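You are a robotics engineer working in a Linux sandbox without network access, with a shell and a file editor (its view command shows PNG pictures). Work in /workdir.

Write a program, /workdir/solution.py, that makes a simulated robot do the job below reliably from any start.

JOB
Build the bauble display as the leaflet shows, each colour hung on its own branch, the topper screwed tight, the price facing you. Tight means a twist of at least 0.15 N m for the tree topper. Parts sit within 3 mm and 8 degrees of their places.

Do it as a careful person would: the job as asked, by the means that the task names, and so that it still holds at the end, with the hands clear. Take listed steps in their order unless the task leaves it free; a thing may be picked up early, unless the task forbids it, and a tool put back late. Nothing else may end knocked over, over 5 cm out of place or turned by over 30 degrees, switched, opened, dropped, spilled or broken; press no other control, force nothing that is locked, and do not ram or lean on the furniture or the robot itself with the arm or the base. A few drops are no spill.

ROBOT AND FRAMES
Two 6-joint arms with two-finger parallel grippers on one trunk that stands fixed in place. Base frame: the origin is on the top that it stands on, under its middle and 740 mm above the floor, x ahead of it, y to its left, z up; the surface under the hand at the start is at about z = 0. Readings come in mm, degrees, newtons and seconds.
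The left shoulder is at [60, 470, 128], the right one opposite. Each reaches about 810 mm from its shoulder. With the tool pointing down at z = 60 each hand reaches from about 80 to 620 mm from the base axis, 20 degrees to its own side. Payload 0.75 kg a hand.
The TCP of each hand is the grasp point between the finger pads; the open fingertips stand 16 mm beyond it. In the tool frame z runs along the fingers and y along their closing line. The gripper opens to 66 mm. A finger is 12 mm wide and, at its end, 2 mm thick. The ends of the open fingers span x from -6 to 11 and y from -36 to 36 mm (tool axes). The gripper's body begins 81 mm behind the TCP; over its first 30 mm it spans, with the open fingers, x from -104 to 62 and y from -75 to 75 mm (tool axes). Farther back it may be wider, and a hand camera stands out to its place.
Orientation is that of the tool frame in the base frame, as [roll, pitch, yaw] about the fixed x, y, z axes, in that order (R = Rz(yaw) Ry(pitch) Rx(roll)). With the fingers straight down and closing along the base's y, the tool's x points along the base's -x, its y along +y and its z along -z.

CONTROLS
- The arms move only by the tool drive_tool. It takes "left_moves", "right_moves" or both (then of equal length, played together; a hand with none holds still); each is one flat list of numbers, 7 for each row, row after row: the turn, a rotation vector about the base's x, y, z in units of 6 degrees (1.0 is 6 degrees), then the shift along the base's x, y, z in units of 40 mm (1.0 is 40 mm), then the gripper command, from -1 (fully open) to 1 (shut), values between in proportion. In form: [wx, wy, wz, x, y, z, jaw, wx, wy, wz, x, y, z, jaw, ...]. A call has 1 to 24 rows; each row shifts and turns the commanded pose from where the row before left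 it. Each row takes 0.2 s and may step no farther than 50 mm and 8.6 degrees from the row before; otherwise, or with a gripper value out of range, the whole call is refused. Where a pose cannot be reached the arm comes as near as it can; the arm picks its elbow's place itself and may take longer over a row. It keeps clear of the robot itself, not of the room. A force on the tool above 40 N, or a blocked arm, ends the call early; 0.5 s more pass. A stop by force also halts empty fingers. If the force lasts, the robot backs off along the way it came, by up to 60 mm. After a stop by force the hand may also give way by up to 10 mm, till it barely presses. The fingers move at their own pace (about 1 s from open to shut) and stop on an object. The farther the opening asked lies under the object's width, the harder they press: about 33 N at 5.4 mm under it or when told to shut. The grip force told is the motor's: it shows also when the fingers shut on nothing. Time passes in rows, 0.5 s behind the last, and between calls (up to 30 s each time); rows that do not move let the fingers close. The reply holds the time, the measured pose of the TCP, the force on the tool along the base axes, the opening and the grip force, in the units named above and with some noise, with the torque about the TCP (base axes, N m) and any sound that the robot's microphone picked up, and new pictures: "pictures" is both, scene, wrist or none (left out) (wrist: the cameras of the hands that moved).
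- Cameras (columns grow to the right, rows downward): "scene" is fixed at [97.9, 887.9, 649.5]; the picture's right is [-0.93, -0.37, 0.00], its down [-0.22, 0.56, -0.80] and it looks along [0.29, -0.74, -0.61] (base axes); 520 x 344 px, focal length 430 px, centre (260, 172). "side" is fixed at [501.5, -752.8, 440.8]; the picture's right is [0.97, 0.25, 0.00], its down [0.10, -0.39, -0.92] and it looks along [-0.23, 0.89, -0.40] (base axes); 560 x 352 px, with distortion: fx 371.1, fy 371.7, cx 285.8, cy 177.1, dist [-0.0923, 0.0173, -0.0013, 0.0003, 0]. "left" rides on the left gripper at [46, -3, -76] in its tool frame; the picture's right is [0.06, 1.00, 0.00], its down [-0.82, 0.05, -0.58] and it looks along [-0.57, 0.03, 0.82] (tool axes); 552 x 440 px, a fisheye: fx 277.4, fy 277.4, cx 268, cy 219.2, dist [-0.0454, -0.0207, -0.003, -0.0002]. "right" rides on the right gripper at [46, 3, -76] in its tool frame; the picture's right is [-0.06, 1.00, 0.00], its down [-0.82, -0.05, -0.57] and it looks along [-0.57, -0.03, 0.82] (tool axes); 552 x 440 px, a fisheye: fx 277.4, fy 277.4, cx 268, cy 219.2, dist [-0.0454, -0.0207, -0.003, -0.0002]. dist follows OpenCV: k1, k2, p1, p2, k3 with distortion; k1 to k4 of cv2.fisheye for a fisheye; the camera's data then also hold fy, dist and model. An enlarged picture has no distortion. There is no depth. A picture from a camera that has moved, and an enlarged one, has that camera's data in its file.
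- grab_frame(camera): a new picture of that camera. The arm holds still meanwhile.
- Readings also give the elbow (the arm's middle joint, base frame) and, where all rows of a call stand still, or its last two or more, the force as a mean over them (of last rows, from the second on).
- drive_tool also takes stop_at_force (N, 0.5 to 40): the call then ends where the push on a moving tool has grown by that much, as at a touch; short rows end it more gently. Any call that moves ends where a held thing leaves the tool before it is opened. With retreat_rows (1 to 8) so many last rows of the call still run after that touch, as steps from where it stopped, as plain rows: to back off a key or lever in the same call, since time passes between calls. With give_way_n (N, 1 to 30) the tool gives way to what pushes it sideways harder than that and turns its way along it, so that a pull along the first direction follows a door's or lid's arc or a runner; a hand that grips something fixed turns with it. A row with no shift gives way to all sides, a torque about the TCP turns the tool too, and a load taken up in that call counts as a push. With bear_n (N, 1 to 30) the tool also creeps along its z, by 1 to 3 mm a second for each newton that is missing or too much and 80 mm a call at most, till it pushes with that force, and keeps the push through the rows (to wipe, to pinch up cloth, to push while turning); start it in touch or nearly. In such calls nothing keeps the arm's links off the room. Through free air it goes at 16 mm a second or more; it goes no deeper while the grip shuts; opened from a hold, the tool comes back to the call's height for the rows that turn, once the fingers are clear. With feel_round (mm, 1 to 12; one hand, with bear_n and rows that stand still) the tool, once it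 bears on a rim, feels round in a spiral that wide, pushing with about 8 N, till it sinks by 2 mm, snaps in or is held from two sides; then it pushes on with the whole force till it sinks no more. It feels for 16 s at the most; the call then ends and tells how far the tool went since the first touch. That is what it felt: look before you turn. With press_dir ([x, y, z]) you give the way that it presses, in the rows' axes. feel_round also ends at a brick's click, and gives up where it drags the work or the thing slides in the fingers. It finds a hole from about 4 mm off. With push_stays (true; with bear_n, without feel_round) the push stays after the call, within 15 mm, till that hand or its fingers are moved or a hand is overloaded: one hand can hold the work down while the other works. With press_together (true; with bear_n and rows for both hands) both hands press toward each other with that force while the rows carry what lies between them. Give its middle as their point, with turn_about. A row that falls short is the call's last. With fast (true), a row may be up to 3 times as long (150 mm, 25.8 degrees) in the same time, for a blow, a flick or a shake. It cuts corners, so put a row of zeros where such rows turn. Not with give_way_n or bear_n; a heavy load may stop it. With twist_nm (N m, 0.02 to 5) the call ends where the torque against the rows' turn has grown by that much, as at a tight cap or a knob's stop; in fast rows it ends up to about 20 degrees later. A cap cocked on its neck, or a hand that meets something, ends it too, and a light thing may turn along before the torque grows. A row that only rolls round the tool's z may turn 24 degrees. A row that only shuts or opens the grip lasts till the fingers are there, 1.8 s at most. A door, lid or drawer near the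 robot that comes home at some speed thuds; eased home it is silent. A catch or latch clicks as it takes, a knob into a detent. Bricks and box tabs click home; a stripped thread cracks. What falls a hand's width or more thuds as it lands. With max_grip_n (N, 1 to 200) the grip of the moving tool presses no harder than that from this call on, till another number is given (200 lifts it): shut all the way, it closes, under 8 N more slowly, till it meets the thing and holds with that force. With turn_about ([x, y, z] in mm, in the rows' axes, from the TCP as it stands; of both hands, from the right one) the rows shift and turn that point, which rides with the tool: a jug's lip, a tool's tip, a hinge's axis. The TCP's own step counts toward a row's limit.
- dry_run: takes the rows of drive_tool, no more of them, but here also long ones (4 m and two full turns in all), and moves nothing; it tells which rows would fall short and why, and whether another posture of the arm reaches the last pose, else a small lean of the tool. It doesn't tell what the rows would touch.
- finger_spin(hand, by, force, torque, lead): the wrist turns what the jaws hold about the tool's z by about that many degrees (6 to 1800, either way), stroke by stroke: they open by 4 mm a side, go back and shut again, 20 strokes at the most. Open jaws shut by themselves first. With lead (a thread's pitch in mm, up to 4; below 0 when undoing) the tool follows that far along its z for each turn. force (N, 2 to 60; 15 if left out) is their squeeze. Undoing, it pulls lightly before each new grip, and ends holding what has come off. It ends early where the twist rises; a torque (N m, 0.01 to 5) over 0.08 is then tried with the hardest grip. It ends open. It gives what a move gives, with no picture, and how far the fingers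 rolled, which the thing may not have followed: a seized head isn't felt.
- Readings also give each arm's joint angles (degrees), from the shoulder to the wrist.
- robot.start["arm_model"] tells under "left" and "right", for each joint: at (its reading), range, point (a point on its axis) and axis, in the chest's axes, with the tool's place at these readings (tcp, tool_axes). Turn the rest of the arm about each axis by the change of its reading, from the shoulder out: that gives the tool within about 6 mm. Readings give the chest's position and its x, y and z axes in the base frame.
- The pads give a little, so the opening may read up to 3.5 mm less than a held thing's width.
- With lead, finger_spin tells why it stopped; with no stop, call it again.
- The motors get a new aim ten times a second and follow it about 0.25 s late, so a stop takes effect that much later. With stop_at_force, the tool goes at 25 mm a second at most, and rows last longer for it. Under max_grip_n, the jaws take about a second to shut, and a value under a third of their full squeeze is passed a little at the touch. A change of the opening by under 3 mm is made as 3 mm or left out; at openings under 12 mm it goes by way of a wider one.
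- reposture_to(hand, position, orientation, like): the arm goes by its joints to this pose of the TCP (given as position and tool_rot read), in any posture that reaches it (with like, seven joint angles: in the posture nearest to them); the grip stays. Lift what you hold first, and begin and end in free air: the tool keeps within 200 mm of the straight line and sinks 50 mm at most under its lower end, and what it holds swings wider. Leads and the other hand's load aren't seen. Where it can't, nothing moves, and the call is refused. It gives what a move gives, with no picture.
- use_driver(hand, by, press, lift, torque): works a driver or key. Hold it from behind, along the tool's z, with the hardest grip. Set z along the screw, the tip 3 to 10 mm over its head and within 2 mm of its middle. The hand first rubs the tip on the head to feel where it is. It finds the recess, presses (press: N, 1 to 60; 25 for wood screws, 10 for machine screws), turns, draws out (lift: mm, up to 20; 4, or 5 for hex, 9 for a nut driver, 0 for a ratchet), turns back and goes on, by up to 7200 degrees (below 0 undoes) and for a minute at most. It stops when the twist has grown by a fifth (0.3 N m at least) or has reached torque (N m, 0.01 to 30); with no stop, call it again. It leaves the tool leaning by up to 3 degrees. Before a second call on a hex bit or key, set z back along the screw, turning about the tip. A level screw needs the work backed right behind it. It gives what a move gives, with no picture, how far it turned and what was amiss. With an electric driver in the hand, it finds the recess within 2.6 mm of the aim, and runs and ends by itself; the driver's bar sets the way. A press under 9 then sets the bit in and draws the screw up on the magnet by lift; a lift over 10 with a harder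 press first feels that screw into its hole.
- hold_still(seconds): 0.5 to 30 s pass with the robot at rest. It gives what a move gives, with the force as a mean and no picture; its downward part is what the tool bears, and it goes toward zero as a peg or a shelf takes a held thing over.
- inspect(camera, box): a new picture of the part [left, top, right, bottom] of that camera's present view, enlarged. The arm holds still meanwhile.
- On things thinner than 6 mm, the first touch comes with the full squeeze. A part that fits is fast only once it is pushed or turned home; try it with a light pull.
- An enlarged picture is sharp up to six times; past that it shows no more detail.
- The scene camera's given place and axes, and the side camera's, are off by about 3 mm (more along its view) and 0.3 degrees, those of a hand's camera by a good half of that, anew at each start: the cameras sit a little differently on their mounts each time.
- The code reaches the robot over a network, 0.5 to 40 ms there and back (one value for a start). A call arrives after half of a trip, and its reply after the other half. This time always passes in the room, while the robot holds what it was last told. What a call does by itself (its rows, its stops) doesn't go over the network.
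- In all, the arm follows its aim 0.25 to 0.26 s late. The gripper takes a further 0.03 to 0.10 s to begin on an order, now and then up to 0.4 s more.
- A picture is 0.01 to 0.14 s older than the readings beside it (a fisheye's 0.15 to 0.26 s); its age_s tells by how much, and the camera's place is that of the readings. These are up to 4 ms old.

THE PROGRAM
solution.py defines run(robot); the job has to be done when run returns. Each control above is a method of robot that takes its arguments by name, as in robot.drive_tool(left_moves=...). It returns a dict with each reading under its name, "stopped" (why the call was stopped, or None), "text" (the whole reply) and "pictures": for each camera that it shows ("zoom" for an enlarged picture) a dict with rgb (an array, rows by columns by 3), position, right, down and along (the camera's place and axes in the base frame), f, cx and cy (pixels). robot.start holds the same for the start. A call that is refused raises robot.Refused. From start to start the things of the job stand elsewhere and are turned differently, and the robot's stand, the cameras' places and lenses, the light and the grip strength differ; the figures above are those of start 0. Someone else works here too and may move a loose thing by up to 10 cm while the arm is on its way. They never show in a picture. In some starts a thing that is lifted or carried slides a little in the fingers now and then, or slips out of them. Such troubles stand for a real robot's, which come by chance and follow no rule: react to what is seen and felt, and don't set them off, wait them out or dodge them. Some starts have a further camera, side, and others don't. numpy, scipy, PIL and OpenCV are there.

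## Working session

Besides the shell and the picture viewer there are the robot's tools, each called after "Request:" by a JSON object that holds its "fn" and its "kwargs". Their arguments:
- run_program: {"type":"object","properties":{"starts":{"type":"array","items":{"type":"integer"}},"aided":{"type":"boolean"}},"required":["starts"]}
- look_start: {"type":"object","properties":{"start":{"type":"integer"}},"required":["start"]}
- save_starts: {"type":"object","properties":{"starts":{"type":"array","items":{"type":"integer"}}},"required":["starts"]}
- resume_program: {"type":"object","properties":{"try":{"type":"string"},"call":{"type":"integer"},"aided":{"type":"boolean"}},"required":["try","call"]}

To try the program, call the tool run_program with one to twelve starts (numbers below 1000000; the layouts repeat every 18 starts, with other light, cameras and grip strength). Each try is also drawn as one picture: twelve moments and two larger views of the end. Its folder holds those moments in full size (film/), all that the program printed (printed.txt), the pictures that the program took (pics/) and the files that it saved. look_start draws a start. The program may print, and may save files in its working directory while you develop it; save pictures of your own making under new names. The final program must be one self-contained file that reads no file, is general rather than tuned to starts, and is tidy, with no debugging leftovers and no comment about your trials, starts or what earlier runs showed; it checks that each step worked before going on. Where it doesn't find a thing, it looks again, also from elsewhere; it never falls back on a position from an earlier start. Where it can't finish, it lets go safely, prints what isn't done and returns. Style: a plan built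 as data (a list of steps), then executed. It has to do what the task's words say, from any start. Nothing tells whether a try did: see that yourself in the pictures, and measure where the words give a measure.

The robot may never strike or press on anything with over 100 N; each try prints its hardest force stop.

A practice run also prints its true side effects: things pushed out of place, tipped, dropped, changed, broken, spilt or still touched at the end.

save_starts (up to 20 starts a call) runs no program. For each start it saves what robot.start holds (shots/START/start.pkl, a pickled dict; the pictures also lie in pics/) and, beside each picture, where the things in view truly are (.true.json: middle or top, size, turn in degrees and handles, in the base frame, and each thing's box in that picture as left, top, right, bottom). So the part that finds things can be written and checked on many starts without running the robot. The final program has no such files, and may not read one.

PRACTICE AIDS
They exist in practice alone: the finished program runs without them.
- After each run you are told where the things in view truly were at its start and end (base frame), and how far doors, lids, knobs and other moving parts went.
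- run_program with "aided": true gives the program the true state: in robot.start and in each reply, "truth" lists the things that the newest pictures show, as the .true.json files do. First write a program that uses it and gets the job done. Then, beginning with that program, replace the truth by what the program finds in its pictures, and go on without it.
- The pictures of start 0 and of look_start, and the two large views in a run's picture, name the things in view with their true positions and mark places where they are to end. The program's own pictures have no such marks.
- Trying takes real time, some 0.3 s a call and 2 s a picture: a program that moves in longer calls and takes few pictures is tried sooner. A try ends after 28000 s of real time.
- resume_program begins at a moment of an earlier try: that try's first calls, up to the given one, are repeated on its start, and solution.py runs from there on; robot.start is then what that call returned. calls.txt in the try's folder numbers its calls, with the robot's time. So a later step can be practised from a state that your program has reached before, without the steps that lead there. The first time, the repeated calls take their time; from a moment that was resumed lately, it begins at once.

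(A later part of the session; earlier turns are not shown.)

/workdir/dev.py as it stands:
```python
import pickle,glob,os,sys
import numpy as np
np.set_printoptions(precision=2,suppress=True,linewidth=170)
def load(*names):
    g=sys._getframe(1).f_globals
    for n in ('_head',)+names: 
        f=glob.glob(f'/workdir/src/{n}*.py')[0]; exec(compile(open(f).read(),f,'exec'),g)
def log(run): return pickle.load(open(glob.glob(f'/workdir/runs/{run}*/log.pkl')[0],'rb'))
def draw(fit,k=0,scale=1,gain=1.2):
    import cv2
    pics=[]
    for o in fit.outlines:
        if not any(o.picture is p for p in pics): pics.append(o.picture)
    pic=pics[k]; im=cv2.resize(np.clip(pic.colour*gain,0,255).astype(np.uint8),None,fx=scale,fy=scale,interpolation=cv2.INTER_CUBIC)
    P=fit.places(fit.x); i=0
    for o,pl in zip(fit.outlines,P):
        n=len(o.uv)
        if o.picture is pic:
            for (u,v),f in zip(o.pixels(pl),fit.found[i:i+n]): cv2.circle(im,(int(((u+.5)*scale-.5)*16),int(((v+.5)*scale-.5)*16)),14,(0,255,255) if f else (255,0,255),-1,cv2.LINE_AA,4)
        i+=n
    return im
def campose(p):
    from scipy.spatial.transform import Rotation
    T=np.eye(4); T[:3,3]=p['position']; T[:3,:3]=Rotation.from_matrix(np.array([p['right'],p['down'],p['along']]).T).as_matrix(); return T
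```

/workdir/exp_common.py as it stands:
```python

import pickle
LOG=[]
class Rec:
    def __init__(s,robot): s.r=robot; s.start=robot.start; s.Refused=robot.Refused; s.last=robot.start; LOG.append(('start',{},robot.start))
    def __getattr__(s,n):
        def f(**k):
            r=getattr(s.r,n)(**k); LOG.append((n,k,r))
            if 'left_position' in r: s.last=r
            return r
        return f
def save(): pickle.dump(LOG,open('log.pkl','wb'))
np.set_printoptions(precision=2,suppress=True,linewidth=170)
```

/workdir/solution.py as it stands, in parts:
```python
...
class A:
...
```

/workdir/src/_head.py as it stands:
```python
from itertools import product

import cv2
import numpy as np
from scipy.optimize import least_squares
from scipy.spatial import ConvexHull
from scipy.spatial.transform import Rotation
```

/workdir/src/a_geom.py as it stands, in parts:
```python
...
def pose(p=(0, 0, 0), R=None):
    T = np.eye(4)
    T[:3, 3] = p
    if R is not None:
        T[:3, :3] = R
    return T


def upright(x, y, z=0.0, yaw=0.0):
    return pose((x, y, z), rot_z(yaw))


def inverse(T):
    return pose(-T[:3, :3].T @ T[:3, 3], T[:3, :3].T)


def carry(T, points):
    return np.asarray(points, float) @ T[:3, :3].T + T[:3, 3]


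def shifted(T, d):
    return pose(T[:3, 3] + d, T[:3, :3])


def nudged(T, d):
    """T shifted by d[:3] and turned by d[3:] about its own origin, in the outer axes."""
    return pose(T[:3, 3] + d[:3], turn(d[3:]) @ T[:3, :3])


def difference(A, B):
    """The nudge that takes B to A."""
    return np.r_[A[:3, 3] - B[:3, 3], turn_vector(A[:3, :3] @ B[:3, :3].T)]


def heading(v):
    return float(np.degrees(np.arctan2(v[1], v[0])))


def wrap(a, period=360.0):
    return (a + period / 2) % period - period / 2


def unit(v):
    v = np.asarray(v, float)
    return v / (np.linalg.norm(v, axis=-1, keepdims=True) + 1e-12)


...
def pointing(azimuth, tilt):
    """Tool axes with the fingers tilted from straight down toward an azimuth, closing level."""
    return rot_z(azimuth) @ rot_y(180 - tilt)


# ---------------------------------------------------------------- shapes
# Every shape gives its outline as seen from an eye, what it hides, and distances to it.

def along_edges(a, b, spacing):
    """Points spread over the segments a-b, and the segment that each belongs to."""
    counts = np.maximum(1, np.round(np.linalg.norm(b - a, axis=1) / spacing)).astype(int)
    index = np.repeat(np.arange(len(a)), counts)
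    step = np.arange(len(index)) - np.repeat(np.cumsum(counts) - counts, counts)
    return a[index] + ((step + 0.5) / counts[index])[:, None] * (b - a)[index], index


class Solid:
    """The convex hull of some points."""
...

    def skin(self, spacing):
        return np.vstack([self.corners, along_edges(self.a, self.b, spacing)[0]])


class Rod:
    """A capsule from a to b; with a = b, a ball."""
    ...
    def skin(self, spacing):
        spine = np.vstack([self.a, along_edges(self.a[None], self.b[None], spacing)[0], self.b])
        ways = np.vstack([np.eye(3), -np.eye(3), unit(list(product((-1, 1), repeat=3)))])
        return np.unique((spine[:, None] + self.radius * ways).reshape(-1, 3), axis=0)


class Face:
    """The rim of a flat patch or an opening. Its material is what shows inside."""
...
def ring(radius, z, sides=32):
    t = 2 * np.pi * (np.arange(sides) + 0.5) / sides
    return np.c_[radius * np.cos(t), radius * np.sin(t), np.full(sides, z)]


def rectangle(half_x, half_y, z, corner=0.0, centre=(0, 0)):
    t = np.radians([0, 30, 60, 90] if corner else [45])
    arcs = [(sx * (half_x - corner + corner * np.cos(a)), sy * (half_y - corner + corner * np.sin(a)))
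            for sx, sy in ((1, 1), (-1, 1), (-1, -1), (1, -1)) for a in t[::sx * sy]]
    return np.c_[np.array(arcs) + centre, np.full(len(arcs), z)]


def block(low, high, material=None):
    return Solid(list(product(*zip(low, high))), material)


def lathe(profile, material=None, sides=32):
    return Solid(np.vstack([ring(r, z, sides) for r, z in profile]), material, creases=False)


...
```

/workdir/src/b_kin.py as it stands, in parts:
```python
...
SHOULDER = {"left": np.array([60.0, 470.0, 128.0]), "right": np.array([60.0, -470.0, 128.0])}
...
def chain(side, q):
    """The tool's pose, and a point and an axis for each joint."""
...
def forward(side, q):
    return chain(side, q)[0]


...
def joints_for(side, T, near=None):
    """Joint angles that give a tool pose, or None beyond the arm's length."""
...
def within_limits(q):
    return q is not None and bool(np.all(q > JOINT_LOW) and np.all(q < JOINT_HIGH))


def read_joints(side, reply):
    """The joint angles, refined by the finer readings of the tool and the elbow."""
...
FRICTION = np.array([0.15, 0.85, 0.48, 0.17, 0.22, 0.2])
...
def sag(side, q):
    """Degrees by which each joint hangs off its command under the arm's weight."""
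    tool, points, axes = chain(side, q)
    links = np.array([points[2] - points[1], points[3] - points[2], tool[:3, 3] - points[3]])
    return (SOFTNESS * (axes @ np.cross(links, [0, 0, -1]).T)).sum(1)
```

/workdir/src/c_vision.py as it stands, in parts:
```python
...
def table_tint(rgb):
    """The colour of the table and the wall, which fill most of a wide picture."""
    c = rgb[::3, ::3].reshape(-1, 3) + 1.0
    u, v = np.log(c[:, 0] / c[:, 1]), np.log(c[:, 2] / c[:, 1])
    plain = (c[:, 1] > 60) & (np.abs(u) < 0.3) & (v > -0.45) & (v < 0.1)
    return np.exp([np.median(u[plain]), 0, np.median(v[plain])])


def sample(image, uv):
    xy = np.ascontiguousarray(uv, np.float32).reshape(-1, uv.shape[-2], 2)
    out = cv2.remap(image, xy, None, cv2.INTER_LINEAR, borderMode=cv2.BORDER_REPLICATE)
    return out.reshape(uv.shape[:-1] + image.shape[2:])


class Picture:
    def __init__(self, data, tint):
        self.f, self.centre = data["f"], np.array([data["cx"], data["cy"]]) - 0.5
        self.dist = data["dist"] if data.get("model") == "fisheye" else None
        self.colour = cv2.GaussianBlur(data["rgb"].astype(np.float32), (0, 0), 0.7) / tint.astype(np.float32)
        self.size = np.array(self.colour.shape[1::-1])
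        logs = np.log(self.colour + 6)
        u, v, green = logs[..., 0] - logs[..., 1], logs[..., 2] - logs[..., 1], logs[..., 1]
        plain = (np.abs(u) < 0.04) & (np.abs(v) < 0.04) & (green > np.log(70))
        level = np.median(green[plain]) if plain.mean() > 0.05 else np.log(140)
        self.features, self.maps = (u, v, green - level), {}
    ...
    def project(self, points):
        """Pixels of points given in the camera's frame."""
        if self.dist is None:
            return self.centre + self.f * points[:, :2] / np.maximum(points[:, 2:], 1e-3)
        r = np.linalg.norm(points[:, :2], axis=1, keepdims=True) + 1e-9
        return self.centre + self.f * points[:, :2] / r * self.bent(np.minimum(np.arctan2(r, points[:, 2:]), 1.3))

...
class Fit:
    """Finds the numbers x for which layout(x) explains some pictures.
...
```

View /workdir/v/a.png

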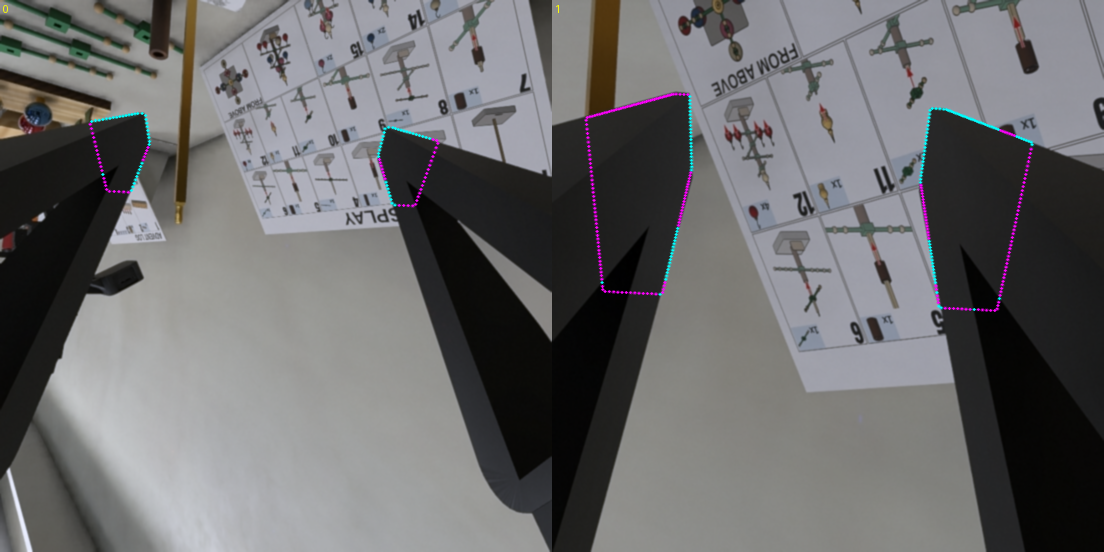

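```bash
cd /workdir; python - <<'E'
import re
s=open('src/a_geom.py').read()
s=s.replace('''    def skin(self, spacing):
        return np.vstack([self.corners, along_edges(self.a, self.b, spacing)[0]])
''','''    def cloud(self, spacing):
        points = np.vstack([self.corners, along_edges(self.a, self.b, spacing)[0]])
        points = points[np.unique(np.round(points / (0.7 * spacing)), axis=0, return_index=True)[1]]
        return np.c_[points, np.zeros(len(points))]
''')
s=s.replace('''    def skin(self, spacing):
        spine = np.vstack([self.a, along_edges(self.a[None], self.b[None], spacing)[0], self.b])
        ways = np.vstack([np.eye(3), -np.eye(3), unit(list(product((-1, 1), repeat=3)))])
        return np.unique((spine[:, None] + self.radius * ways).reshape(-1, 3), axis=0)
''','''    def cloud(self, spacing):
        spine = np.linspace(self.a, self.b, 1 + int(np.ceil(self.length / max(spacing, self.radius / 2))))
        return np.c_[spine, np.full(len(spine), self.radius)]
''')
s=s.replace('''    def skin(self, spacing):
        return self.a

''','''    def cloud(self, spacing):
        return np.zeros((0, 4))


class Body:
    """Shapes that move as one. Its cloud is a set of balls (x, y, z, radius) spread over them."""

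    def __init__(self, shapes, spacing=5.0):
        self.shapes = shapes
        self.cloud = np.vstack([shape.cloud(spacing) for shape in shapes])
        self.low = (self.cloud[:, :3] - self.cloud[:, 3:]).min(0)
        self.high = (self.cloud[:, :3] + self.cloud[:, 3:]).max(0)

    def cloud_at(self, place):
        return np.c_[carry(place, self.cloud[:, :3]), self.cloud[:, 3]]

    def gap(self, place, cloud, most=40.0):
        """The distance from this body at a place to a cloud, told up to a limit."""
        points, radii = (cloud[:, :3] - place[:3, 3]) @ place[:3, :3], cloud[:, 3]
        near = np.maximum(self.low - points, points - self.high).max(1) - radii < most
        if not near.any():
            return most
        return min(most, *((shape.distance(points[near]) - radii[near]).min() for shape in self.shapes))

''')
s=s.replace("# Every shape gives its outline as seen from an eye, what it hides, and distances to it.","# Every shape gives its outline as seen from an eye, what it hides, distances to it, and a cloud.")
open('src/a_geom.py','w').write(s)
s=open('src/_head.py').read()
s=s.replace("from itertools import product","from functools import lru_cache\nfrom itertools import product")
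open('src/_head.py','w').write(s)
s=open('src/c_vision.py').read()
s=s.replace('''class Picture:
    def __init__(self, data, tint):
        self.f,''','''def camera_pose(data):
    axes = np.array([data["right"], data["down"], data["along"]], float).T
    return pose(data["position"], Rotation.from_matrix(axes).as_matrix())


class Picture:
    """A picture with its lens, its camera's pose, and what of the robot covers part of it."""

    def __init__(self, data, tint, camera=None, cover=()):
        self.camera, self.cover = camera_pose(data) if camera is None else camera, list(cover)
        self.f,''')
open('src/c_vision.py','w').write(s)
E
cat > src/d_models.py <<'E'


# ---------------------------------------------------------------- the hand's shape

WIDEST = 66.0
PAD = np.array([3.4, 0.0, 16.0])
PALM = Body([block((-35, -75, -100), (22, 75, -79)), block((20, -9, -93), (63, 9, -71)),
             block((-105, -28, -150), (-55, 28, -108)), block((-60, -32, -200), (28, 32, -100))], 12)


def finger(sign, width, sections, material=None):
    """A finger from its cross sections: (z, least x, most x, inner y, outer y)."""
    return Solid([(x, sign * (width / 2 + y), z) for z, x0, x1, y0, y1 in sections for x in (x0, x1) for y in (y0, y1)],
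                 material, creases=False)


@lru_cache(None)
def fingers(width):
    sections = [(16, -2, 8.5, 0, 2), (-52, -29, 31, 0, 25), (-80, -20, 20, 0, 25)]
    return Body([finger(sign, width, sections) for sign in (1, -1)], 8)


def fingertips(width):
    return [finger(sign, width, [(16, -1.4, 7.6, 0, 1.6), (0, -7.6, 11, 1.2, 7.2)], "dark") for sign in (1, -1)]


# ---------------------------------------------------------------- the kit

BASE_TOP, POST_TOP, STUD_TOP = 30.0, 269.0, 283.0
SLOT = np.array([0.0, -48.0, BASE_TOP])
POST = Body([Solid(np.vstack([rectangle(4, 4, BASE_TOP), rectangle(4, 4, 266), rectangle(3, 3, POST_TOP)]), "brass", creases=False),
             lathe([(2.9, POST_TOP), (2.9, STUD_TOP - 1), (2.2, STUD_TOP)], "brass", 16)])
SLAB = Body([Solid(np.vstack([rectangle(65, 65, 0, 4), rectangle(65, 65, BASE_TOP - 0.1, 4)])),
             Face(rectangle(65, 65, BASE_TOP, 4), (0, 0, 1), "marble"),
             Face(rectangle(15.3, 2.2, BASE_TOP, centre=SLOT[:2]), (0, 0, 1))], 8)
E
cat > src/e_arm.py <<'E'


# ---------------------------------------------------------------- the room

class Trouble(Exception):
    """Something did not go as it should."""


class Room:
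    """What an arm has to keep clear of: a floor, large bodies with flat faces, and a cloud."""

    def __init__(self, floor, slabs, clouds):
        self.floor, self.slabs = floor, slabs
        self.cloud = np.vstack(clouds + [body.cloud_at(place) for body, place in slabs])

    def gap(self, body, place):
        own = body.cloud_at(place)
        return min((own[:, 2] - own[:, 3]).min() - self.floor, body.gap(place, self.cloud),
                   *(slab.gap(at, own) for slab, at in self.slabs))


def limbs(side, q):
    points = chain(side, q)[1]
    return [Rod(points[1], points[2], 50), Rod(points[2], points[3], 38)]


def slack(side, q, room, width, load=None):
    """Room to spare round an arm in a posture; load is a body with its pose in the hand."""
    if not within_limits(q):
        return -np.inf
    tool = forward(side, q)
    gaps = [room.gap(fingers(round(width)), tool), room.gap(PALM, tool) - 5]
    gaps += [(limb.distance(room.cloud[:, :3]) - room.cloud[:, 3]).min() - 15 for limb in limbs(side, q)]
    if load:
        gaps.append(room.gap(load[0], tool @ load[1]))
    return min(gaps)


def sweep(side, a, b):
    """About how far the hand's farthest point goes between two postures."""
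    d = difference(forward(side, b), forward(side, a))
    return max(np.linalg.norm(d[:3]) + 2.6 * np.linalg.norm(d[3:]), 3 * np.abs(b - a).max())


def find_way(side, start, goal, room_at, margin=20.0):
    """Postures that lead from start to goal with room to spare, by growing a tree from each end."""
    ends = [(end, room_at(end) - 1.5) for end in (start, goal)]

    def free(a, b):
        steps = np.linspace(a, b, 2 + int(sweep(side, a, b) / 14))[1:]
        return all(room_at(q) >= min(margin, *(spare + 0.12 * sweep(side, end, q) for end, spare in ends))
                   for q in steps[np.argsort(np.arange(len(steps)) * 0.618 % 1)])

    def branch(tree, q):
        for way in sorted(tree, key=lambda way: np.abs(way[-1] - q).sum())[:2]:
            if free(way[-1], q):
                return way + [q]

    if free(start, goal):
        return [goal]
    dice, trees = np.random.default_rng(0), ([[start]], [[goal]])
    for k in range(600):
        near = forward(side, start + (goal - start) * dice.choice([0, 1, dice.random()]))
        size = 0.4 + k / 100
        q = joints_for(side, nudged(near, size * dice.normal([-20, 0, 50, 0, 0, 0], [40, 40, 40, 8, 8, 8])), start)
        if q is None or room_at(q) < margin / 2:
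            continue
        ways = [branch(tree, q) for tree in trees]
        if all(ways):
            way = ways[0] + ways[1][-2::-1]
            for i in range(len(way) - 2, 0, -1):
                if free(way[i - 1], way[i + 1]):
                    del way[i]
            return way[1:]
        for tree, way in zip(trees, ways):
            if way:
                tree.append(way)
    raise Trouble("no free way for the %s hand" % side)


# ---------------------------------------------------------------- an arm with its camera

class Arm:
    """Poses here are true ones: the joints' readings are corrected by calibrated offsets."""

    def __init__(self, cell, side):
        self.cell, self.side = cell, side
        self.offsets, self.opening, self.held = np.zeros(6), WIDEST, None
        self.read = read_joints(side, cell.reply)
        self.aim, self.push = forward(side, self.read - sag(side, self.read)), np.zeros(6)
        start = cell.reply["pictures"][side]
        self.tint = table_tint(start["rgb"])
        self.lens = Picture(start, self.tint)
        self.mount = self.told_mount = inverse(forward(side, self.read)) @ self.lens.camera

    @property
    def q(self):
        return self.read + self.offsets

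    @property
    def tool(self):
        return forward(self.side, self.q)

    @property
    def width(self):
        return self.cell.reply[self.side + "_grip_width"]

    @property
    def load(self):
        return self.held and (self.held.body, self.held.in_hand)

    def cloud(self):
        return np.vstack([PALM.cloud_at(self.tool), fingers(round(self.width)).cloud_at(self.tool)] +
                         [limb.cloud(20) for limb in limbs(self.side, self.q)])

    def posture(self, tool, near=None):
        q = joints_for(self.side, tool, near)
        return q if within_limits(q) else None

    def drive(self, aims, rest=0, **options):
        """Plays commanded poses as rows. Tells whether they ran to their end."""
        jaw = 1 - 2 * float(np.clip(self.opening, 0, WIDEST)) / WIDEST
        aims = list(aims) + [aims[-1] if aims else self.aim] * rest
        for first in range(0, len(aims), 24):
            part = [self.aim] + aims[first:first + 24]
            steps = [difference(b, a) for a, b in zip(part, part[1:])]
            rows = [float(x) for d in steps for x in (*d[3:] / 6, *d[:3] / 40, jaw)]
            reply = self.cell.call("drive_tool", **{self.side + "_moves": rows}, **options)
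            self.aim = part[-1]
            if reply["stopped"]:
                tool = forward(self.side, self.read)
                between = [nudged(a, d * t) for a, d in zip(part, steps) for t in np.linspace(0, 1, 21)]
                self.aim = min(between, key=lambda T: np.linalg.norm(difference(T, tool) * [1, 1, 1, 2, 2, 2]))
                return False
        return True

    def follow(self, postures, stride=30.0, rest=0, **options):
        """Goes through postures, commanding ahead of each joint by its friction and its sag."""
        aims, here = [], self.q
        for q in postures:
            self.push = np.where(np.abs(q - here) > 0.04, np.sign(q - here), self.push)
            for between in np.linspace(here, q, 1 + int(np.ceil(sweep(self.side, here, q) / stride + 1e-6)))[1:]:
                read = between - self.offsets
                aim, last = forward(self.side, read - sag(self.side, read) + FRICTION * self.push), (aims or [self.aim])[-1]
                d = difference(aim, last)
                count = int(max(np.linalg.norm(d[:3]) / 48, np.linalg.norm(d[3:]) / 8.4)) + 1
                aims += [nudged(last, d * (k + 1) / count) for k in range(count)]
            here = q
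        return self.drive(aims, rest, **options)

    def straight(self, start, end, near):
        """Postures along a straight line of the tool, or None where it leaves the arm's reach."""
        d, postures = difference(end, start), []
        for t in np.linspace(0, 1, 2 + int(np.linalg.norm(d * [1, 1, 1, 2, 2, 2]) / 20))[1:]:
            near = self.posture(nudged(start, d * t), near)
            if near is None:
                return None
            postures.append(near)
        return postures

    def move(self, tool, stride=12.0, **options):
        postures = self.straight(self.tool, tool, self.q)
        if postures is None:
            raise Trouble("a place is out of the %s hand's reach" % self.side)
        return self.follow(postures, stride, **options)

    def settle(self, tool, within=1.0, weights=(1, 1, 1, 1.5, 1.5, 1.5), tries=6):
        """Brings the tool to a pose in free air, learning from each miss where the command lies."""
        for _ in range(tries):
            if np.linalg.norm(difference(tool, self.tool) * weights) < within:
                break
            self.move(tool, 8)
            self.aim = nudged(self.aim, -0.6 * np.clip(difference(tool, self.tool), -4, 4))
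        return np.linalg.norm(difference(tool, self.tool) * weights)

    def travel(self, tool, room):
        """Goes to a pose by a way that keeps clear of everything."""
        goal = self.posture(tool)
        if goal is None:
            raise Trouble("a place is out of the %s hand's reach" % self.side)
        width = max(self.width, self.opening)
        way = find_way(self.side, self.q, goal, lambda q: slack(self.side, q, room, width, self.load))
        for q in way:
            ease = q + (self.q - q) * min(1, 15 / (sweep(self.side, self.q, q) + 1e-6))
            if not self.follow([ease, (ease + q) / 2, q], 40):
                raise Trouble("the %s hand was stopped on its way" % self.side)

    def open_to(self, width):
        self.opening = width
        self.drive([], 1)

    def view(self, point, distance, azimuth, tilt):
        """The tool's pose from which its camera has a point ahead, a little clear of the fingers."""
        R = pointing(azimuth, tilt)
        camera = pose(R=R) @ self.mount
        return pose(point - camera[:3, 3] - distance * unit(camera[:3, 2] - 0.1 * camera[:3, 1]), R)

    def zoom(self, points, margin=15):
        """An enlarged picture that takes in some points of the room."""
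        uv = self.lens.project(carry(inverse(self.tool @ self.mount), points))
        low = np.clip(uv.min(0) - margin, 0, self.lens.size - 60)
        high = np.clip(uv.max(0) + margin, low + 60, self.lens.size)
        data = self.cell.call("inspect", camera=self.side, box=[int(x) for x in (*low, *high)])["pictures"]["zoom"]
        self.read = joints_for(self.side, camera_pose(data) @ inverse(self.told_mount), self.read)
        return Picture(data, self.tint, self.tool @ self.mount, [(fingers(round(self.width)).shapes, inverse(self.mount), 1.0)])

    def calibrate_mount(self):
        """Finds where the camera sits from where it sees the open fingertips."""
        tips = fingertips(self.width)
        picture = self.zoom(carry(self.tool, np.vstack([tip.corners for tip in tips])))
        fit = Fit(lambda x: [(picture, [(tips, inverse(shifted(self.told_mount, x)))], [])], [2.5] * 3, slide=30)
        if fit.support[0] > 0.2:
            self.mount = shifted(self.told_mount, fit.x)
        return fit
E
cat > src/f_cell.py <<'E'


# ---------------------------------------------------------------- the robot at its table

TRUNK = Body([Rod((0, 0, 0), (0, 0, 900), 50)])
LEAFLET = Body([Solid([(x + 0.25 * z, y, z) for x in (530, 700) for y in (-200, 420) for z in (0, 330)])], 40)
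TALLEST = 95.0


class Cell:
    def __init__(self, robot):
        self.robot, self.reply = robot, robot.start
        self.left, self.right = Arm(self, "left"), Arm(self, "right")
        self.base, self.things, self.surveyed = None, [], False

    def call(self, control, **arguments):
        reply = getattr(self.robot, control)(**arguments)
        if "left_position" in reply:
            self.reply = reply
            for arm in (self.left, self.right):
                arm.read = read_joints(arm.side, reply)
        return reply

    def room(self, arm, without=()):
        """Until everything has been found, the whole table counts as covered with things."""
        other = self.right if arm is self.left else self.left
        clouds = [TRUNK.cloud, other.cloud()]
        clouds += [thing.body.cloud_at(thing.place) for thing in self.things
                   if thing.place is not None and thing is not arm.held and thing not in without]
        slabs = [(LEAFLET, pose())]
        if self.base is not None:
            slabs += [] if SLAB in without else [(SLAB, self.base)]
            clouds += [] if POST in without else [POST.cloud_at(self.base)]
        return Room(0.0 if self.surveyed else TALLEST, slabs, clouds)

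    def go_and_see(self, arm, point, distances, azimuths, tilts, spare=25):
        """Takes the first of some views of a point that the arm can get to."""
        room = self.room(arm)
        for azimuth, distance, tilt in product(azimuths, distances, tilts):
            tool = arm.view(point, distance, azimuth, tilt)
            if slack(arm.side, arm.posture(tool), room, WIDEST, arm.load) > spare:
                arm.travel(tool, room)
                return True
        return False

    def rise(self):
        """Lifts both hands above the post, wherever it stands."""
        for arm in (self.left, self.right):
            arm.move(shifted(arm.tool, [0, 0, max(0, STUD_TOP + 40 - arm.tool[2, 3])]), 25)

    def fit_base(self, picture, place, spread, **options):
        fit = Fit(lambda x: [(picture, [(SLAB.shapes + POST.shapes, inverse(picture.camera) @ nudged(place, x))], picture.cover)],
                  spread, **options)
        return nudged(place, fit.x), fit

    def base_in(self, picture):
        """The base's pose from a wide picture: the post is a tall brass line on a white block."""
        feet = np.array(list(product(np.arange(200, 560, 3.0), np.arange(-200, 400, 3.0), [0])))

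        def seen(material, points):
            uv = picture.project(carry(inverse(picture.camera), (feet[:, None] + points).reshape(-1, 3)))
            return sample(cv2.GaussianBlur(picture.material(material), (0, 0), 1.0), uv.reshape(len(feet), -1, 2)).mean(1)

        score = seen("brass", np.linspace((0, 0, 35), (0, 0, 280), 30)) * (0.2 + seen("marble", ring(50, BASE_TOP, 12)))
        foot = feet[score.argmax()]
        fits = [self.fit_base(picture, upright(*foot, yaw), [8, 8, 3, 0.3, 0.3, 10], slide=10) for yaw in range(-135, -45, 15)]
        place, fit = max(fits, key=lambda found: found[1].support[0])
        return upright(*place[:2, 3], 0, wrap(heading(place[:, 0]) + 90, 90) - 90) if fit.support[0] > 0.4 else None

    def find_base(self):
        for camera in [name for name in ("scene", "side", "left", "right") if name in self.robot.start["pictures"]]:
            data = self.call("grab_frame", camera=camera)["pictures"][camera]
            self.base = self.base_in(Picture(data, table_tint(data["rgb"])))
            if self.base is not None:
                return
        raise Trouble("the base is nowhere to be seen")

    def calibrate(self, arm, turns):
        """Finds an arm's joint offsets, and with the left arm the base's place, from views of the base."""
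        self.cell_fit = arm.calibrate_mount()
        mount, base, views = arm.mount, self.base, []
        outline = carry(base, np.vstack([rectangle(65, 65, 0), rectangle(65, 65, BASE_TOP), [(0, 0, STUD_TOP)]]))
        spread = np.r_[[3.0] * 6, [0.7] * 3, [0.2] * 3, [4, 4, 2] if arm is self.left else [1, 1, 0.1]]

        def misses(x):
            at = nudged(base, np.r_[x[12:14], 0, 0, 0, x[14]])
            return np.hstack([weights @ difference(camera @ inverse(forward(arm.side, read + x[:6]) @ nudged(mount, x[6:12])) @ at, seen)
                              for read, camera, seen, weights in views] + [x / spread])

        facing = heading(base[:3, 3] - SHOULDER[arm.side])
        for turned, tilt in turns:
            azimuths = facing + turned * np.array([1, 0.8, 0.6, 0.4])
            if not self.go_and_see(arm, carry(self.base, (0, 0, 130)), (310, 350, 280), azimuths, (tilt, tilt / 2), 25 if views else 45):
                continue
            picture = arm.zoom(outline, 20 if len(views) > 1 else 45)
            seen, fit = self.fit_base(picture, self.base, [20] * 3 + [4] * 3, slide=70, turns=range(-6, 7, 3), reaches=(14, 10, 6, 4, 2.5, 2))
            if fit.support[0] < 0.55:
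                continue
            doubt = np.linalg.inv(fit.information) + np.diag([0.5] * 3 + [0.08] * 3) ** 2
            views.append((arm.read, picture.camera, seen, np.linalg.cholesky(np.linalg.inv(doubt)).T))
            x = least_squares(misses, np.zeros(15), loss="soft_l1", f_scale=2.5).x
            arm.offsets, arm.mount = x[:6], nudged(mount, x[6:12])
            if arm is self.left:
                self.base = nudged(base, np.r_[x[12:14], 0, 0, 0, x[14]])
            print(arm.side, turned, round(fit.support[0], 2), difference(seen, self.base), np.sqrt(np.mean(misses(x) ** 2)).round(1))
        if len(views) < 3:
            raise Trouble("the %s camera does not see the base well" % arm.side)
        print(x)
E
cat > t10.py <<'E'
from dev import *
load('a_','b_','c_','d_','e_','f_')
import json,time
for k in range(18):
    st=pickle.load(open(f'shots/{k}/start.pkl','rb')); tr=[t for t in json.load(open(f'shots/{k}/pics/000_scene.true.json'))['things'] if t['name']=='marble base'][0]
    out=[]
    for cam in st['pictures']:
        t=time.time(); d=st['pictures'][cam]; B=Cell.base_in(Cell.__new__(Cell),Picture(d,table_tint(d['rgb'])))
        out.append((cam,None if B is None else np.r_[B[:2,3]-tr['centre'][:2],heading(B[:,0])-tr['yaw']].round().astype(int).tolist()))
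    print(k,out,round(time.time()-t,1))
E
python t10.py
```

```text
0 [('scene', [-4, -6, 0]), ('right', [10, 13, -2]), ('left', [-10, 6, -3]), ('side', [-4, -2, 2])] 0.2
1 [('scene', None), ('right', None), ('left', None), ('side', [-5, -3, -1])] 0.2
2 [('scene', [1, 8, -1]), ('right', None), ('left', [-2, 0, -1]), ('side', [2, 5, 0])] 0.3
3 [('scene', [5, 1, 0]), ('right', None), ('left', [11, -4, -6]), ('side', [3, -3, 1])] 0.4
4 [('scene', [-2, 4, -1]), ('right', [-9, -6, 2]), ('left', None), ('side', [4, -11, 1])] 0.2
5 [('scene', [0, 3, -1]), ('right', [-1, -5, 0]), ('left', None), ('side', [5, -5, 0])] 0.3
6 [('scene', None), ('right', [12, -10, -4]), ('left', [0, 3, -2]), ('side', [2, 3, 1])] 0.4
7 [('scene', [2, 6, 0]), ('right', [-6, -4, 2]), ('left', [0, 2, -1]), ('side', [4, -8, -1])] 0.1
8 [('scene', [0, -1, 0]), ('right', [-21, 0, 3]), ('left', None), ('side', None)] 0.5
9 [('scene', [1, 5, 0]), ('right', [-32, -6, 2]), ('left', None), ('side', [5, 2, -2])] 0.2
10 [('scene', [5, 6, -1]), ('right', [-23, -7, 4]), ('left', [11, 4, 1]), ('side', [0, -5, 0])] 0.3
11 [('scene', [5, -6, -1]), ('right', [-2, -22, -3]), ('left', [14, 5, 16]), ('side', [0, -2, -1])] 0.2
12 [('scene', [-5, -8, 15]), ('right', [10, -3, -5]), ('left', None), ('side', [5, -6, 1])] 0.2
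13 [('scene', [3, -16, 0]), ('right', [2, 0, 1]), ('left', [-3, 2, 1]), ('side', [-1, -2, 0])] 0.4
14 [('scene', [-5, 3, 0]), ('right', [6, 1, -3]), ('left', None), ('side', [4, -2, 1])] 0.3
15 [('scene', [-5, -1, -1]), ('right', [1, 2, 1]), ('left', None), ('side', [-1, 2, -1])] 0.6
16 [('scene', [1, -6, 0]), ('right', [-16, 7, 1]), ('left', [9, -11, 0]), ('side', [3, 11, 0])] 0.2
17 [('scene', [2, 2, -2]), ('right', [-10, -10, 4]), ('left', [15, -9, 4]), ('side', [1, -2, -1])] 0.2
```

```bash
cd /workdir; sed -i 's/\[4, 4, 2\] if arm is self.left/[8, 8, 5] if arm is self.left/' src/f_cell.py
cat >> exp_common.py <<'E'
PICS=[]
_pi=Picture.__init__
def _rec(self,data,tint,camera=None,cover=()):
    _pi(self,data,tint,camera,cover); self.index=len(PICS); PICS.append((data,tint,self.camera,[(p,m) for s,p,m in cover],LAST[0]))
Picture.__init__=_rec
LAST=[None]
_call=Cell.call
def _c(self,control,**k):
    r=_call(self,control,**k); LAST[0]=(control,k.get('camera'),self.reply['left_grip_width'],self.reply['right_grip_width'],len(LOG)-1); return r
Cell.call=_c
def save(extra=None): pickle.dump(LOG,open('log.pkl','wb')); pickle.dump((PICS,extra),open('pics.pkl','wb'))
E
cat > e2.py <<'E'
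def run(robot):
    robot=Rec(robot); rng=np.random.default_rng(1); X={}
    try:
        c=Cell(robot); L,R=c.left,c.right
        c.rise(); c.find_base()
        R.travel(pose((230,-280,250),pointing(20,10)),c.room(R))
        c.calibrate(L,[(0,20),(-45,5),(-40,30),(45,30),(50,5)]); print('mount',c.cell_fit.x,c.cell_fit.support)
        X['base']=c.base; X['L']=(L.offsets,L.mount)
        b=[t for t in robot.start['truth'] if t['name']=='marble base'][0]; print('base err',c.base[:2,3]-b['centre'][:2],heading(c.base[:,0])-b['yaw'])
        X['views']=[]
        def see(A,p,az,tilts=(0,10),half=150,dist=(330,300,270,360)):
            if c.go_and_see(A,np.array(p,float),dist,az+np.array([0,-15,15,-30,30]),tilts):
                pic=A.zoom(p+ring(half,0,8),5); X['views'].append(pic.index)
            else: print('no view',p)
        see(L,[380,415,30],0); see(L,[380,415,30],-60); see(L,[280,210,20],-50,half=170); see(L,[330,60,20],-50,half=170); see(L,[430,60,20],-75)
        home=pose((330,330,290),pointing(-50,45)); L.travel(home,c.room(L)); E=[]
        for i in range(10):
            T=nudged(home,rng.uniform(-1,1,6)*[25,25,10,2,2,2]); L.move(T,8); e=[]
            for k in range(5):
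                e.append(np.linalg.norm(difference(T,L.tool)[:2])); L.settle(T,0.0,tries=1)
            L.move(shifted(T,[0,0,-6]),3); e.append(np.linalg.norm(difference(T,L.tool)[:2])); E.append(e)
        print('settle',np.sqrt(np.mean(np.square(E),0)),np.max(E,0))
        L.travel(pose((230,400,260),pointing(-20,10)),c.room(L))
        c.calibrate(R,[(0,20),(-35,25),(35,5),(35,30)]); print('mount',c.cell_fit.x,c.cell_fit.support)
        X['R']=(R.offsets,R.mount)
        see(R,[360,-140,5],30,half=190); see(R,[360,-140,5],80,half=190); see(R,[350,30,20],70,half=170)
        d=robot.grab_frame(camera='scene')
    finally: save(X)
E
cat > mk.sh <<'E'
#!/bin/bash
# mk.sh [experiment.py]
if [ -n "$1" ]; then cat src/_head.py src/[a-y]_*.py exp_common.py $1 > solution.py; else cat src/_head.py src/[a-z]_*.py > solution.py; fi
python -c "import ast;ast.parse(open('solution.py').read())"
E
chmod +x mk.sh; ./mk.sh e2.py
```

```text
(no output)
```

Request:
{"fn": "run_program", "kwargs": {"starts": [0,6]}}

```text
start 0: the program crashed; ended at 1 s after 1 calls; force stops 0; side effects: none; picture: runs/008_start0/film.png
truly, at the start (base frame, mm): marble base middle [373.0, 154.0, 141.0], turned -82.0 degrees; long sleeve middle [444.0, -2.0, 38.0], turned -101.0 degrees; longest branch middle [346.0, -242.0, 7.0], turned 13.0 degrees; hooked bauble middle [256.0, 486.0, 47.0], turned -98.0 degrees; hooked bauble middle [307.0, 418.0, 47.0], turned -98.0 degrees; hooked bauble middle [299.0, 359.0, 47.0], turned -98.0 degrees; hooked bauble middle [434.0, 462.0, 47.0], turned -98.0 degrees; short sleeve middle [158.0, 228.0, 18.0], turned -79.0 degrees; long branch middle [376.0, -155.0, 7.0], turned -4.0 degrees; hooked bauble middle [240.0,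 367.0, 47.0], turned -98.0 degrees; hooked bauble middle [375.0, 470.0, 47.0], turned -98.0 degrees; short sleeve middle [355.0, 278.0, 18.0], turned -93.0 degrees; short branch middle [357.0, -102.0, 7.0], turned -1.0 degrees; hooked bauble middle [315.0, 478.0, 47.0], turned -98.0 degrees; hooked bauble middle [359.0, 351.0, 47.0], turned -98.0 degrees; short sleeve middle [401.0, 270.0, 18.0], turned -54.0 degrees
truly, at the end (base frame, mm): marble base middle [373.0, 154.0, 141.0], turned -82.0 degrees; long sleeve middle [444.0, -2.0, 38.0], turned -101.0 degrees; longest branch middle [346.0, -242.0, 7.0], turned 13.0 degrees; hooked bauble middle [256.0, 486.0, 47.0], turned -98.0 degrees; hooked bauble middle [307.0, 418.0, 47.0], turned -98.0 degrees; hooked bauble middle [299.0, 359.0, 47.0], turned -98.0 degrees; hooked bauble middle [434.0, 462.0, 47.0], turned -98.0 degrees; short sleeve middle [158.0, 228.0, 18.0], turned -79.0 degrees; long branch middle [376.0, -155.0, 7.0], turned -4.0 degrees; hooked bauble middle [240.0, 367.0, 47.0], turned -98.0 degrees; hooked bauble middle [375.0, 470.0, 47.0], turned -98.0 degrees; short sleeve middle [355.0, 278.0, 18.0], turned -93.0 degrees; short branch middle [357.0, -102.0, 7.0], turned -1.0 degrees; hooked bauble middle [315.0, 478.0, 47.0], turned -98.0 degrees; hooked bauble middle [359.0, 351.0, 47.0], turned -98.0 degrees; short sleeve middle [401.0, 270.0, 18.0], turned -54.0 degrees
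Traceback (most recent call last):
  File "solution.py", line 937, in run
    c.rise(); c.find_base()
    ~~~~~~^^
  File "solution.py", line 849, in rise
    arm.move(shifted(arm.tool, [0, 0, max(0, STUD_TOP + 40 - arm.tool[2, 3])]), 25)
    ~~~~~~~~^^^^^^^^^^^^^^^^^^^^^^^^^^^^^^^^^^^^^^^^^^^^^^^^^^^^^^^^^^^^^^^^^^^^^^^
  File "solution.py", line 750, in move
    raise Trouble("a place is out of the %s hand's reach" % self.side)
<run_path>.Trouble: a place is out of the right hand's reach

start 6: the program crashed; ended at 2 s after 1 calls; force stops 0; side effects: none; picture: runs/008_start6/film.png
truly, at the start (base frame, mm): marble base middle [402.0, 157.0, 141.0], turned -81.0 degrees; long sleeve middle [486.0, 24.0, 38.0], turned -92.0 degrees; longest branch middle [389.0, -252.0, 7.0], turned 4.0 degrees; hooked bauble middle [246.0, 486.0, 47.0], turned -95.0 degrees; hooked bauble middle [300.0, 421.0, 47.0], turned -95.0 degrees; hooked bauble middle [295.0, 361.0, 47.0], turned -95.0 degrees; hooked bauble middle [425.0, 469.0, 47.0], turned -95.0 degrees; short sleeve middle [189.0, 267.0, 18.0], turned -98.0 degrees; long branch middle [282.0, -151.0, 7.0], turned -3.0 degrees; hooked bauble middle [235.0, 367.0, 47.0], turned -95.0 degrees; hooked bauble middle [366.0, 475.0, 47.0], turned -95.0 degrees; short sleeve middle [262.0, 287.0, 18.0], turned -95.0 degrees; short branch middle [365.0, -105.0, 7.0], turned 0.0 degrees; hooked bauble middle [306.0, 480.0, 47.0], turned -95.0 degrees; hooked bauble middle [354.0, 355.0, 47.0], turned -95.0 degrees; short sleeve middle [214.0, 170.0, 18.0], turned -93.0 degrees
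truly, at the end (base frame, mm): marble base middle [402.0, 157.0, 141.0], turned -81.0 degrees; long sleeve middle [486.0, 24.0, 38.0], turned -92.0 degrees; longest branch middle [389.0, -252.0, 7.0], turned 4.0 degrees; hooked bauble middle [246.0, 486.0, 47.0], turned -95.0 degrees; hooked bauble middle [300.0, 421.0, 47.0], turned -95.0 degrees; hooked bauble middle [295.0, 361.0, 47.0], turned -95.0 degrees; hooked bauble middle [425.0, 469.0, 47.0], turned -95.0 degrees; short sleeve middle [189.0, 267.0, 18.0], turned -98.0 degrees; long branch middle [282.0, -151.0, 7.0], turned -3.0 degrees; hooked bauble middle [235.0, 367.0, 47.0], turned -95.0 degrees; hooked bauble middle [366.0, 475.0, 47.0], turned -95.0 degrees; short sleeve middle [262.0, 287.0, 18.0], turned -95.0 degrees; short branch middle [365.0, -105.0, 7.0], turned 0.0 degrees; hooked bauble middle [306.0, 480.0, 47.0], turned -95.0 degrees; hooked bauble middle [354.0, 355.0, 47.0], turned -95.0 degrees; short sleeve middle [214.0, 170.0, 18.0], turned -93.0 degrees
Traceback (most recent call last):
  File "solution.py", line 937, in run
    c.rise(); c.find_base()
    ~~~~~~^^
  File "solution.py", line 849, in rise
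    arm.move(shifted(arm.tool, [0, 0, max(0, STUD_TOP + 40 - arm.tool[2, 3])]), 25)
    ~~~~~~~~^^^^^^^^^^^^^^^^^^^^^^^^^^^^^^^^^^^^^^^^^^^^^^^^^^^^^^^^^^^^^^^^^^^^^^^
  File "solution.py", line 750, in move
    raise Trouble("a place is out of the %s hand's reach" % self.side)
<run_path>.Trouble: a place is out of the right hand's reach
```

```bash
cd /workdir; python - <<'E'
s=open('src/f_cell.py').read()
s=s.replace('''        """Lifts both hands above the post, wherever it stands."""
        for arm in (self.left, self.right):
            arm.move(shifted(arm.tool, [0, 0, max(0, STUD_TOP + 40 - arm.tool[2, 3])]), 25)
''','''        """Lifts both hands straight up, above the post if they can."""
        for arm in (self.left, self.right):
            lifts = np.arange(0, STUD_TOP + 45 - arm.tool[2, 3], 10)
            lift = max([0, *(z for z in lifts if arm.posture(shifted(arm.tool, [0, 0, z + 15])) is not None)])
            arm.move(shifted(arm.tool, [0, 0, lift]), 25)
''')
open('src/f_cell.py','w').write(s)
E
./mk.sh e2.py
cat > mock.py <<'E'
import pickle,numpy as np
class Mock:
    """kinematics only; pictures repeat the start's"""
    class Refused(Exception): pass
    def __init__(s,k,G):
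        s.start=pickle.load(open(f'/workdir/shots/{k}/start.pkl','rb')); s.G=G; s.r=dict(s.start); s.aim={}; s.q={}; s.rows=0; s.calls=0; s.mount={}
        for a in ('left','right'):
            q=G['read_joints'](a,s.start); s.q[a]=q; s.aim[a]=G['forward'](a,q-G['sag'](a,q)); s.mount[a]=G['inverse'](G['forward'](a,q))@G['camera_pose'](s.start['pictures'][a])
    def drive_tool(s,**k):
        G=s.G; r=dict(s.r); s.calls+=1
        for a in ('left','right'):
            if a+'_moves' not in k: continue
            M=np.array(k[a+'_moves']).reshape(-1,7); assert 1<=len(M)<=24; s.rows+=len(M)
            for m in M:
                assert np.linalg.norm(m[:3])*6<=8.6 and np.linalg.norm(m[3:6])*40<=50 and abs(m[6])<=1,m
                s.aim[a]=G['nudged'](s.aim[a],np.r_[m[3:6]*40,m[:3]*6]); c=G['joints_for'](a,s.aim[a],s.q[a]); assert c is not None,'out of reach'
                c=c+G['sag'](a,c); s.q[a]=np.clip(s.q[a],c-G['FRICTION'],c+G['FRICTION'])
            q=s.q[a]; T,P,_=G['chain'](a,q); sg=-1 if a=='left' else 1
            r[a+'_position']=T[:3,3]; r[a+'_tool_rot']=G['Rotation'].from_matrix(T[:3,:3]).as_euler('xyz',degrees=True); r[a+'_elbow']=P[2]
            r[a+'_joint angles']=[q[0]*sg,q[1],0,q[2],q[3]*sg,q[4],q[5]*sg]; r[a+'_grip_width']=(1-M[-1,6])*33
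        r['stopped']=None; s.r=r; return r
    def pic(s,c):
        d=dict(s.start['pictures'][c])
        if c in s.q:
            C=s.G['forward'](c,s.q[c])@s.mount[c]; d.update(position=C[:3,3],right=C[:3,0],down=C[:3,1],along=C[:3,2])
        return d
    def grab_frame(s,camera): return {'pictures':{camera:s.pic(camera)}}
    def inspect(s,camera,box): return {'pictures':{'zoom':s.pic(camera)}}
E
cat > t11.py <<'E'
import time,json
from mock import Mock
G={}; exec(open('solution.py').read(),G); np=G['np']; G['save']=lambda x=None:0
class F: support=[1]; information=np.eye(6); x=0
for k in range(18):
    m=Mock(k,G); tr=[t for t in json.load(open(f'shots/{k}/pics/000_scene.true.json'))['things'] if t['name']=='marble base']; m.start['truth']=tr
    G['Cell'].base_in=lambda s,p:G['upright'](*tr[0]['centre'][:2],0,tr[0]['yaw']); G['Cell'].fit_base=lambda s,p,pl,sp,**o:(pl,F); G['Arm'].calibrate_mount=lambda s:F
    out=[]; G['print']=lambda *a:out.append(a); t=time.time()
    try: G['run'](m)
    except G['Trouble'] as e: print('TROUBLE',e)
    print(k,m.calls,m.rows,round(time.time()-t,1),[a[1] for a in out if a[0] in('left','right','no view')])
E
python t11.py
```

```text
TROUBLE the left camera does not see the base well
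0 3 16 0.1 []
TROUBLE the left camera does not see the base well
1 3 15 0.1 []
TROUBLE the left camera does not see the base well
2 3 18 0.1 []
TROUBLE the left camera does not see the base well
3 3 14 0.1 []
TROUBLE the left camera does not see the base well
4 3 16 0.1 []
TROUBLE the left camera does not see the base well
5 3 16 0.1 []
TROUBLE the left camera does not see the base well
6 3 19 0.1 []
TROUBLE the left camera does not see the base well
7 3 15 0.1 []
TROUBLE the left camera does not see the base well
8 3 15 0.1 []
TROUBLE the left camera does not see the base well
9 3 19 0.3 []
TROUBLE the left camera does not see the base well
10 3 16 0.2 []
TROUBLE the left camera does not see the base well
11 3 15 0.1 []
TROUBLE the left camera does not see the base well
12 3 16 0.1 []
TROUBLE the left camera does not see the base well
13 3 18 0.1 []
TROUBLE the left camera does not see the base well
14 3 17 0.1 []
TROUBLE the left camera does not see the base well
15 3 13 0.1 []
TROUBLE the left camera does not see the base well
16 3 15 0.1 []
TROUBLE the left camera does not see the base well
17 3 17 0.1 []
```

```bash
cd /workdir; sed -i 's/25 if views else 45/25 if views else 33/' src/f_cell.py; ./mk.sh e2.py; python t11.py
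```

```text
Traceback (most recent call last):
  File "/workdir/t11.py", line 11, in <module>
    print(k,m.calls,m.rows,round(time.time()-t,1),[a[1] for a in out if a[0] in('left','right','no view')])
                                                                        ^^^^^^^^^^^^^^^^^^^^^^^^^^^^^^^^^
ValueError: The truth value of an array with more than one element is ambiguous. Use a.any() or a.all()
```

```bash
cd /workdir; sed -i "s/if a\[0\] in/if str(a[0]) in/" t11.py; python t11.py
```

```text
0 92 320 0.9 [0, -45, -40, 45, 50, 0, -35, 35]
1 92 311 0.9 [0, -45, -40, 45, 50, 0, -35, 35]
2 92 323 0.9 [0, -45, -40, 45, 50, 0, -35, 35]
3 91 312 0.9 [0, -45, -40, 45, 50, 0, -35, 35]
4 91 320 0.8 [0, -45, -40, 45, 50, 0, -35, 35]
5 93 322 0.9 [0, -45, -40, 45, 50, 0, -35, 35]
6 91 316 0.9 [0, -45, -40, 45, 50, 0, -35, 35]
7 91 311 0.9 [0, -45, -40, 45, 50, 0, -35, 35]
8 91 317 0.9 [0, -45, -40, 45, 50, 0, -35, 35]
9 91 315 0.8 [0, -45, -40, 45, 50, 0, -35, 35]
10 91 311 0.8 [0, -45, -40, 45, 50, 0, -35, 35]
11 91 315 1.1 [0, -45, -40, 45, 50, 0, -35, 35]
12 91 318 0.8 [0, -45, -40, 45, 50, 0, -35, 35]
13 91 320 1.0 [0, -45, -40, 45, 50, 0, -35, 35]
14 91 313 1.0 [0, -45, -40, 45, 50, 0, -35, 35]
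15 91 316 1.1 [0, -45, -40, 45, 50, 0, -35, 35]
16 91 318 0.9 [0, -45, -40, 45, 50, 0, -35, 35]
17 93 324 0.9 [0, -45, -40, 45, 50, 0, -35, 35]
```

```bash
cd /workdir; sed -i 's/(35,5),(35,30)\]/(35,5),(-25,0)]/' e2.py; ./mk.sh e2.py; python t11.py | tail -2
```

```text
TROUBLE the right camera does not see the base well
17 89 285 0.8 [0, -45, -40, 45, 50, 0, -35]
```

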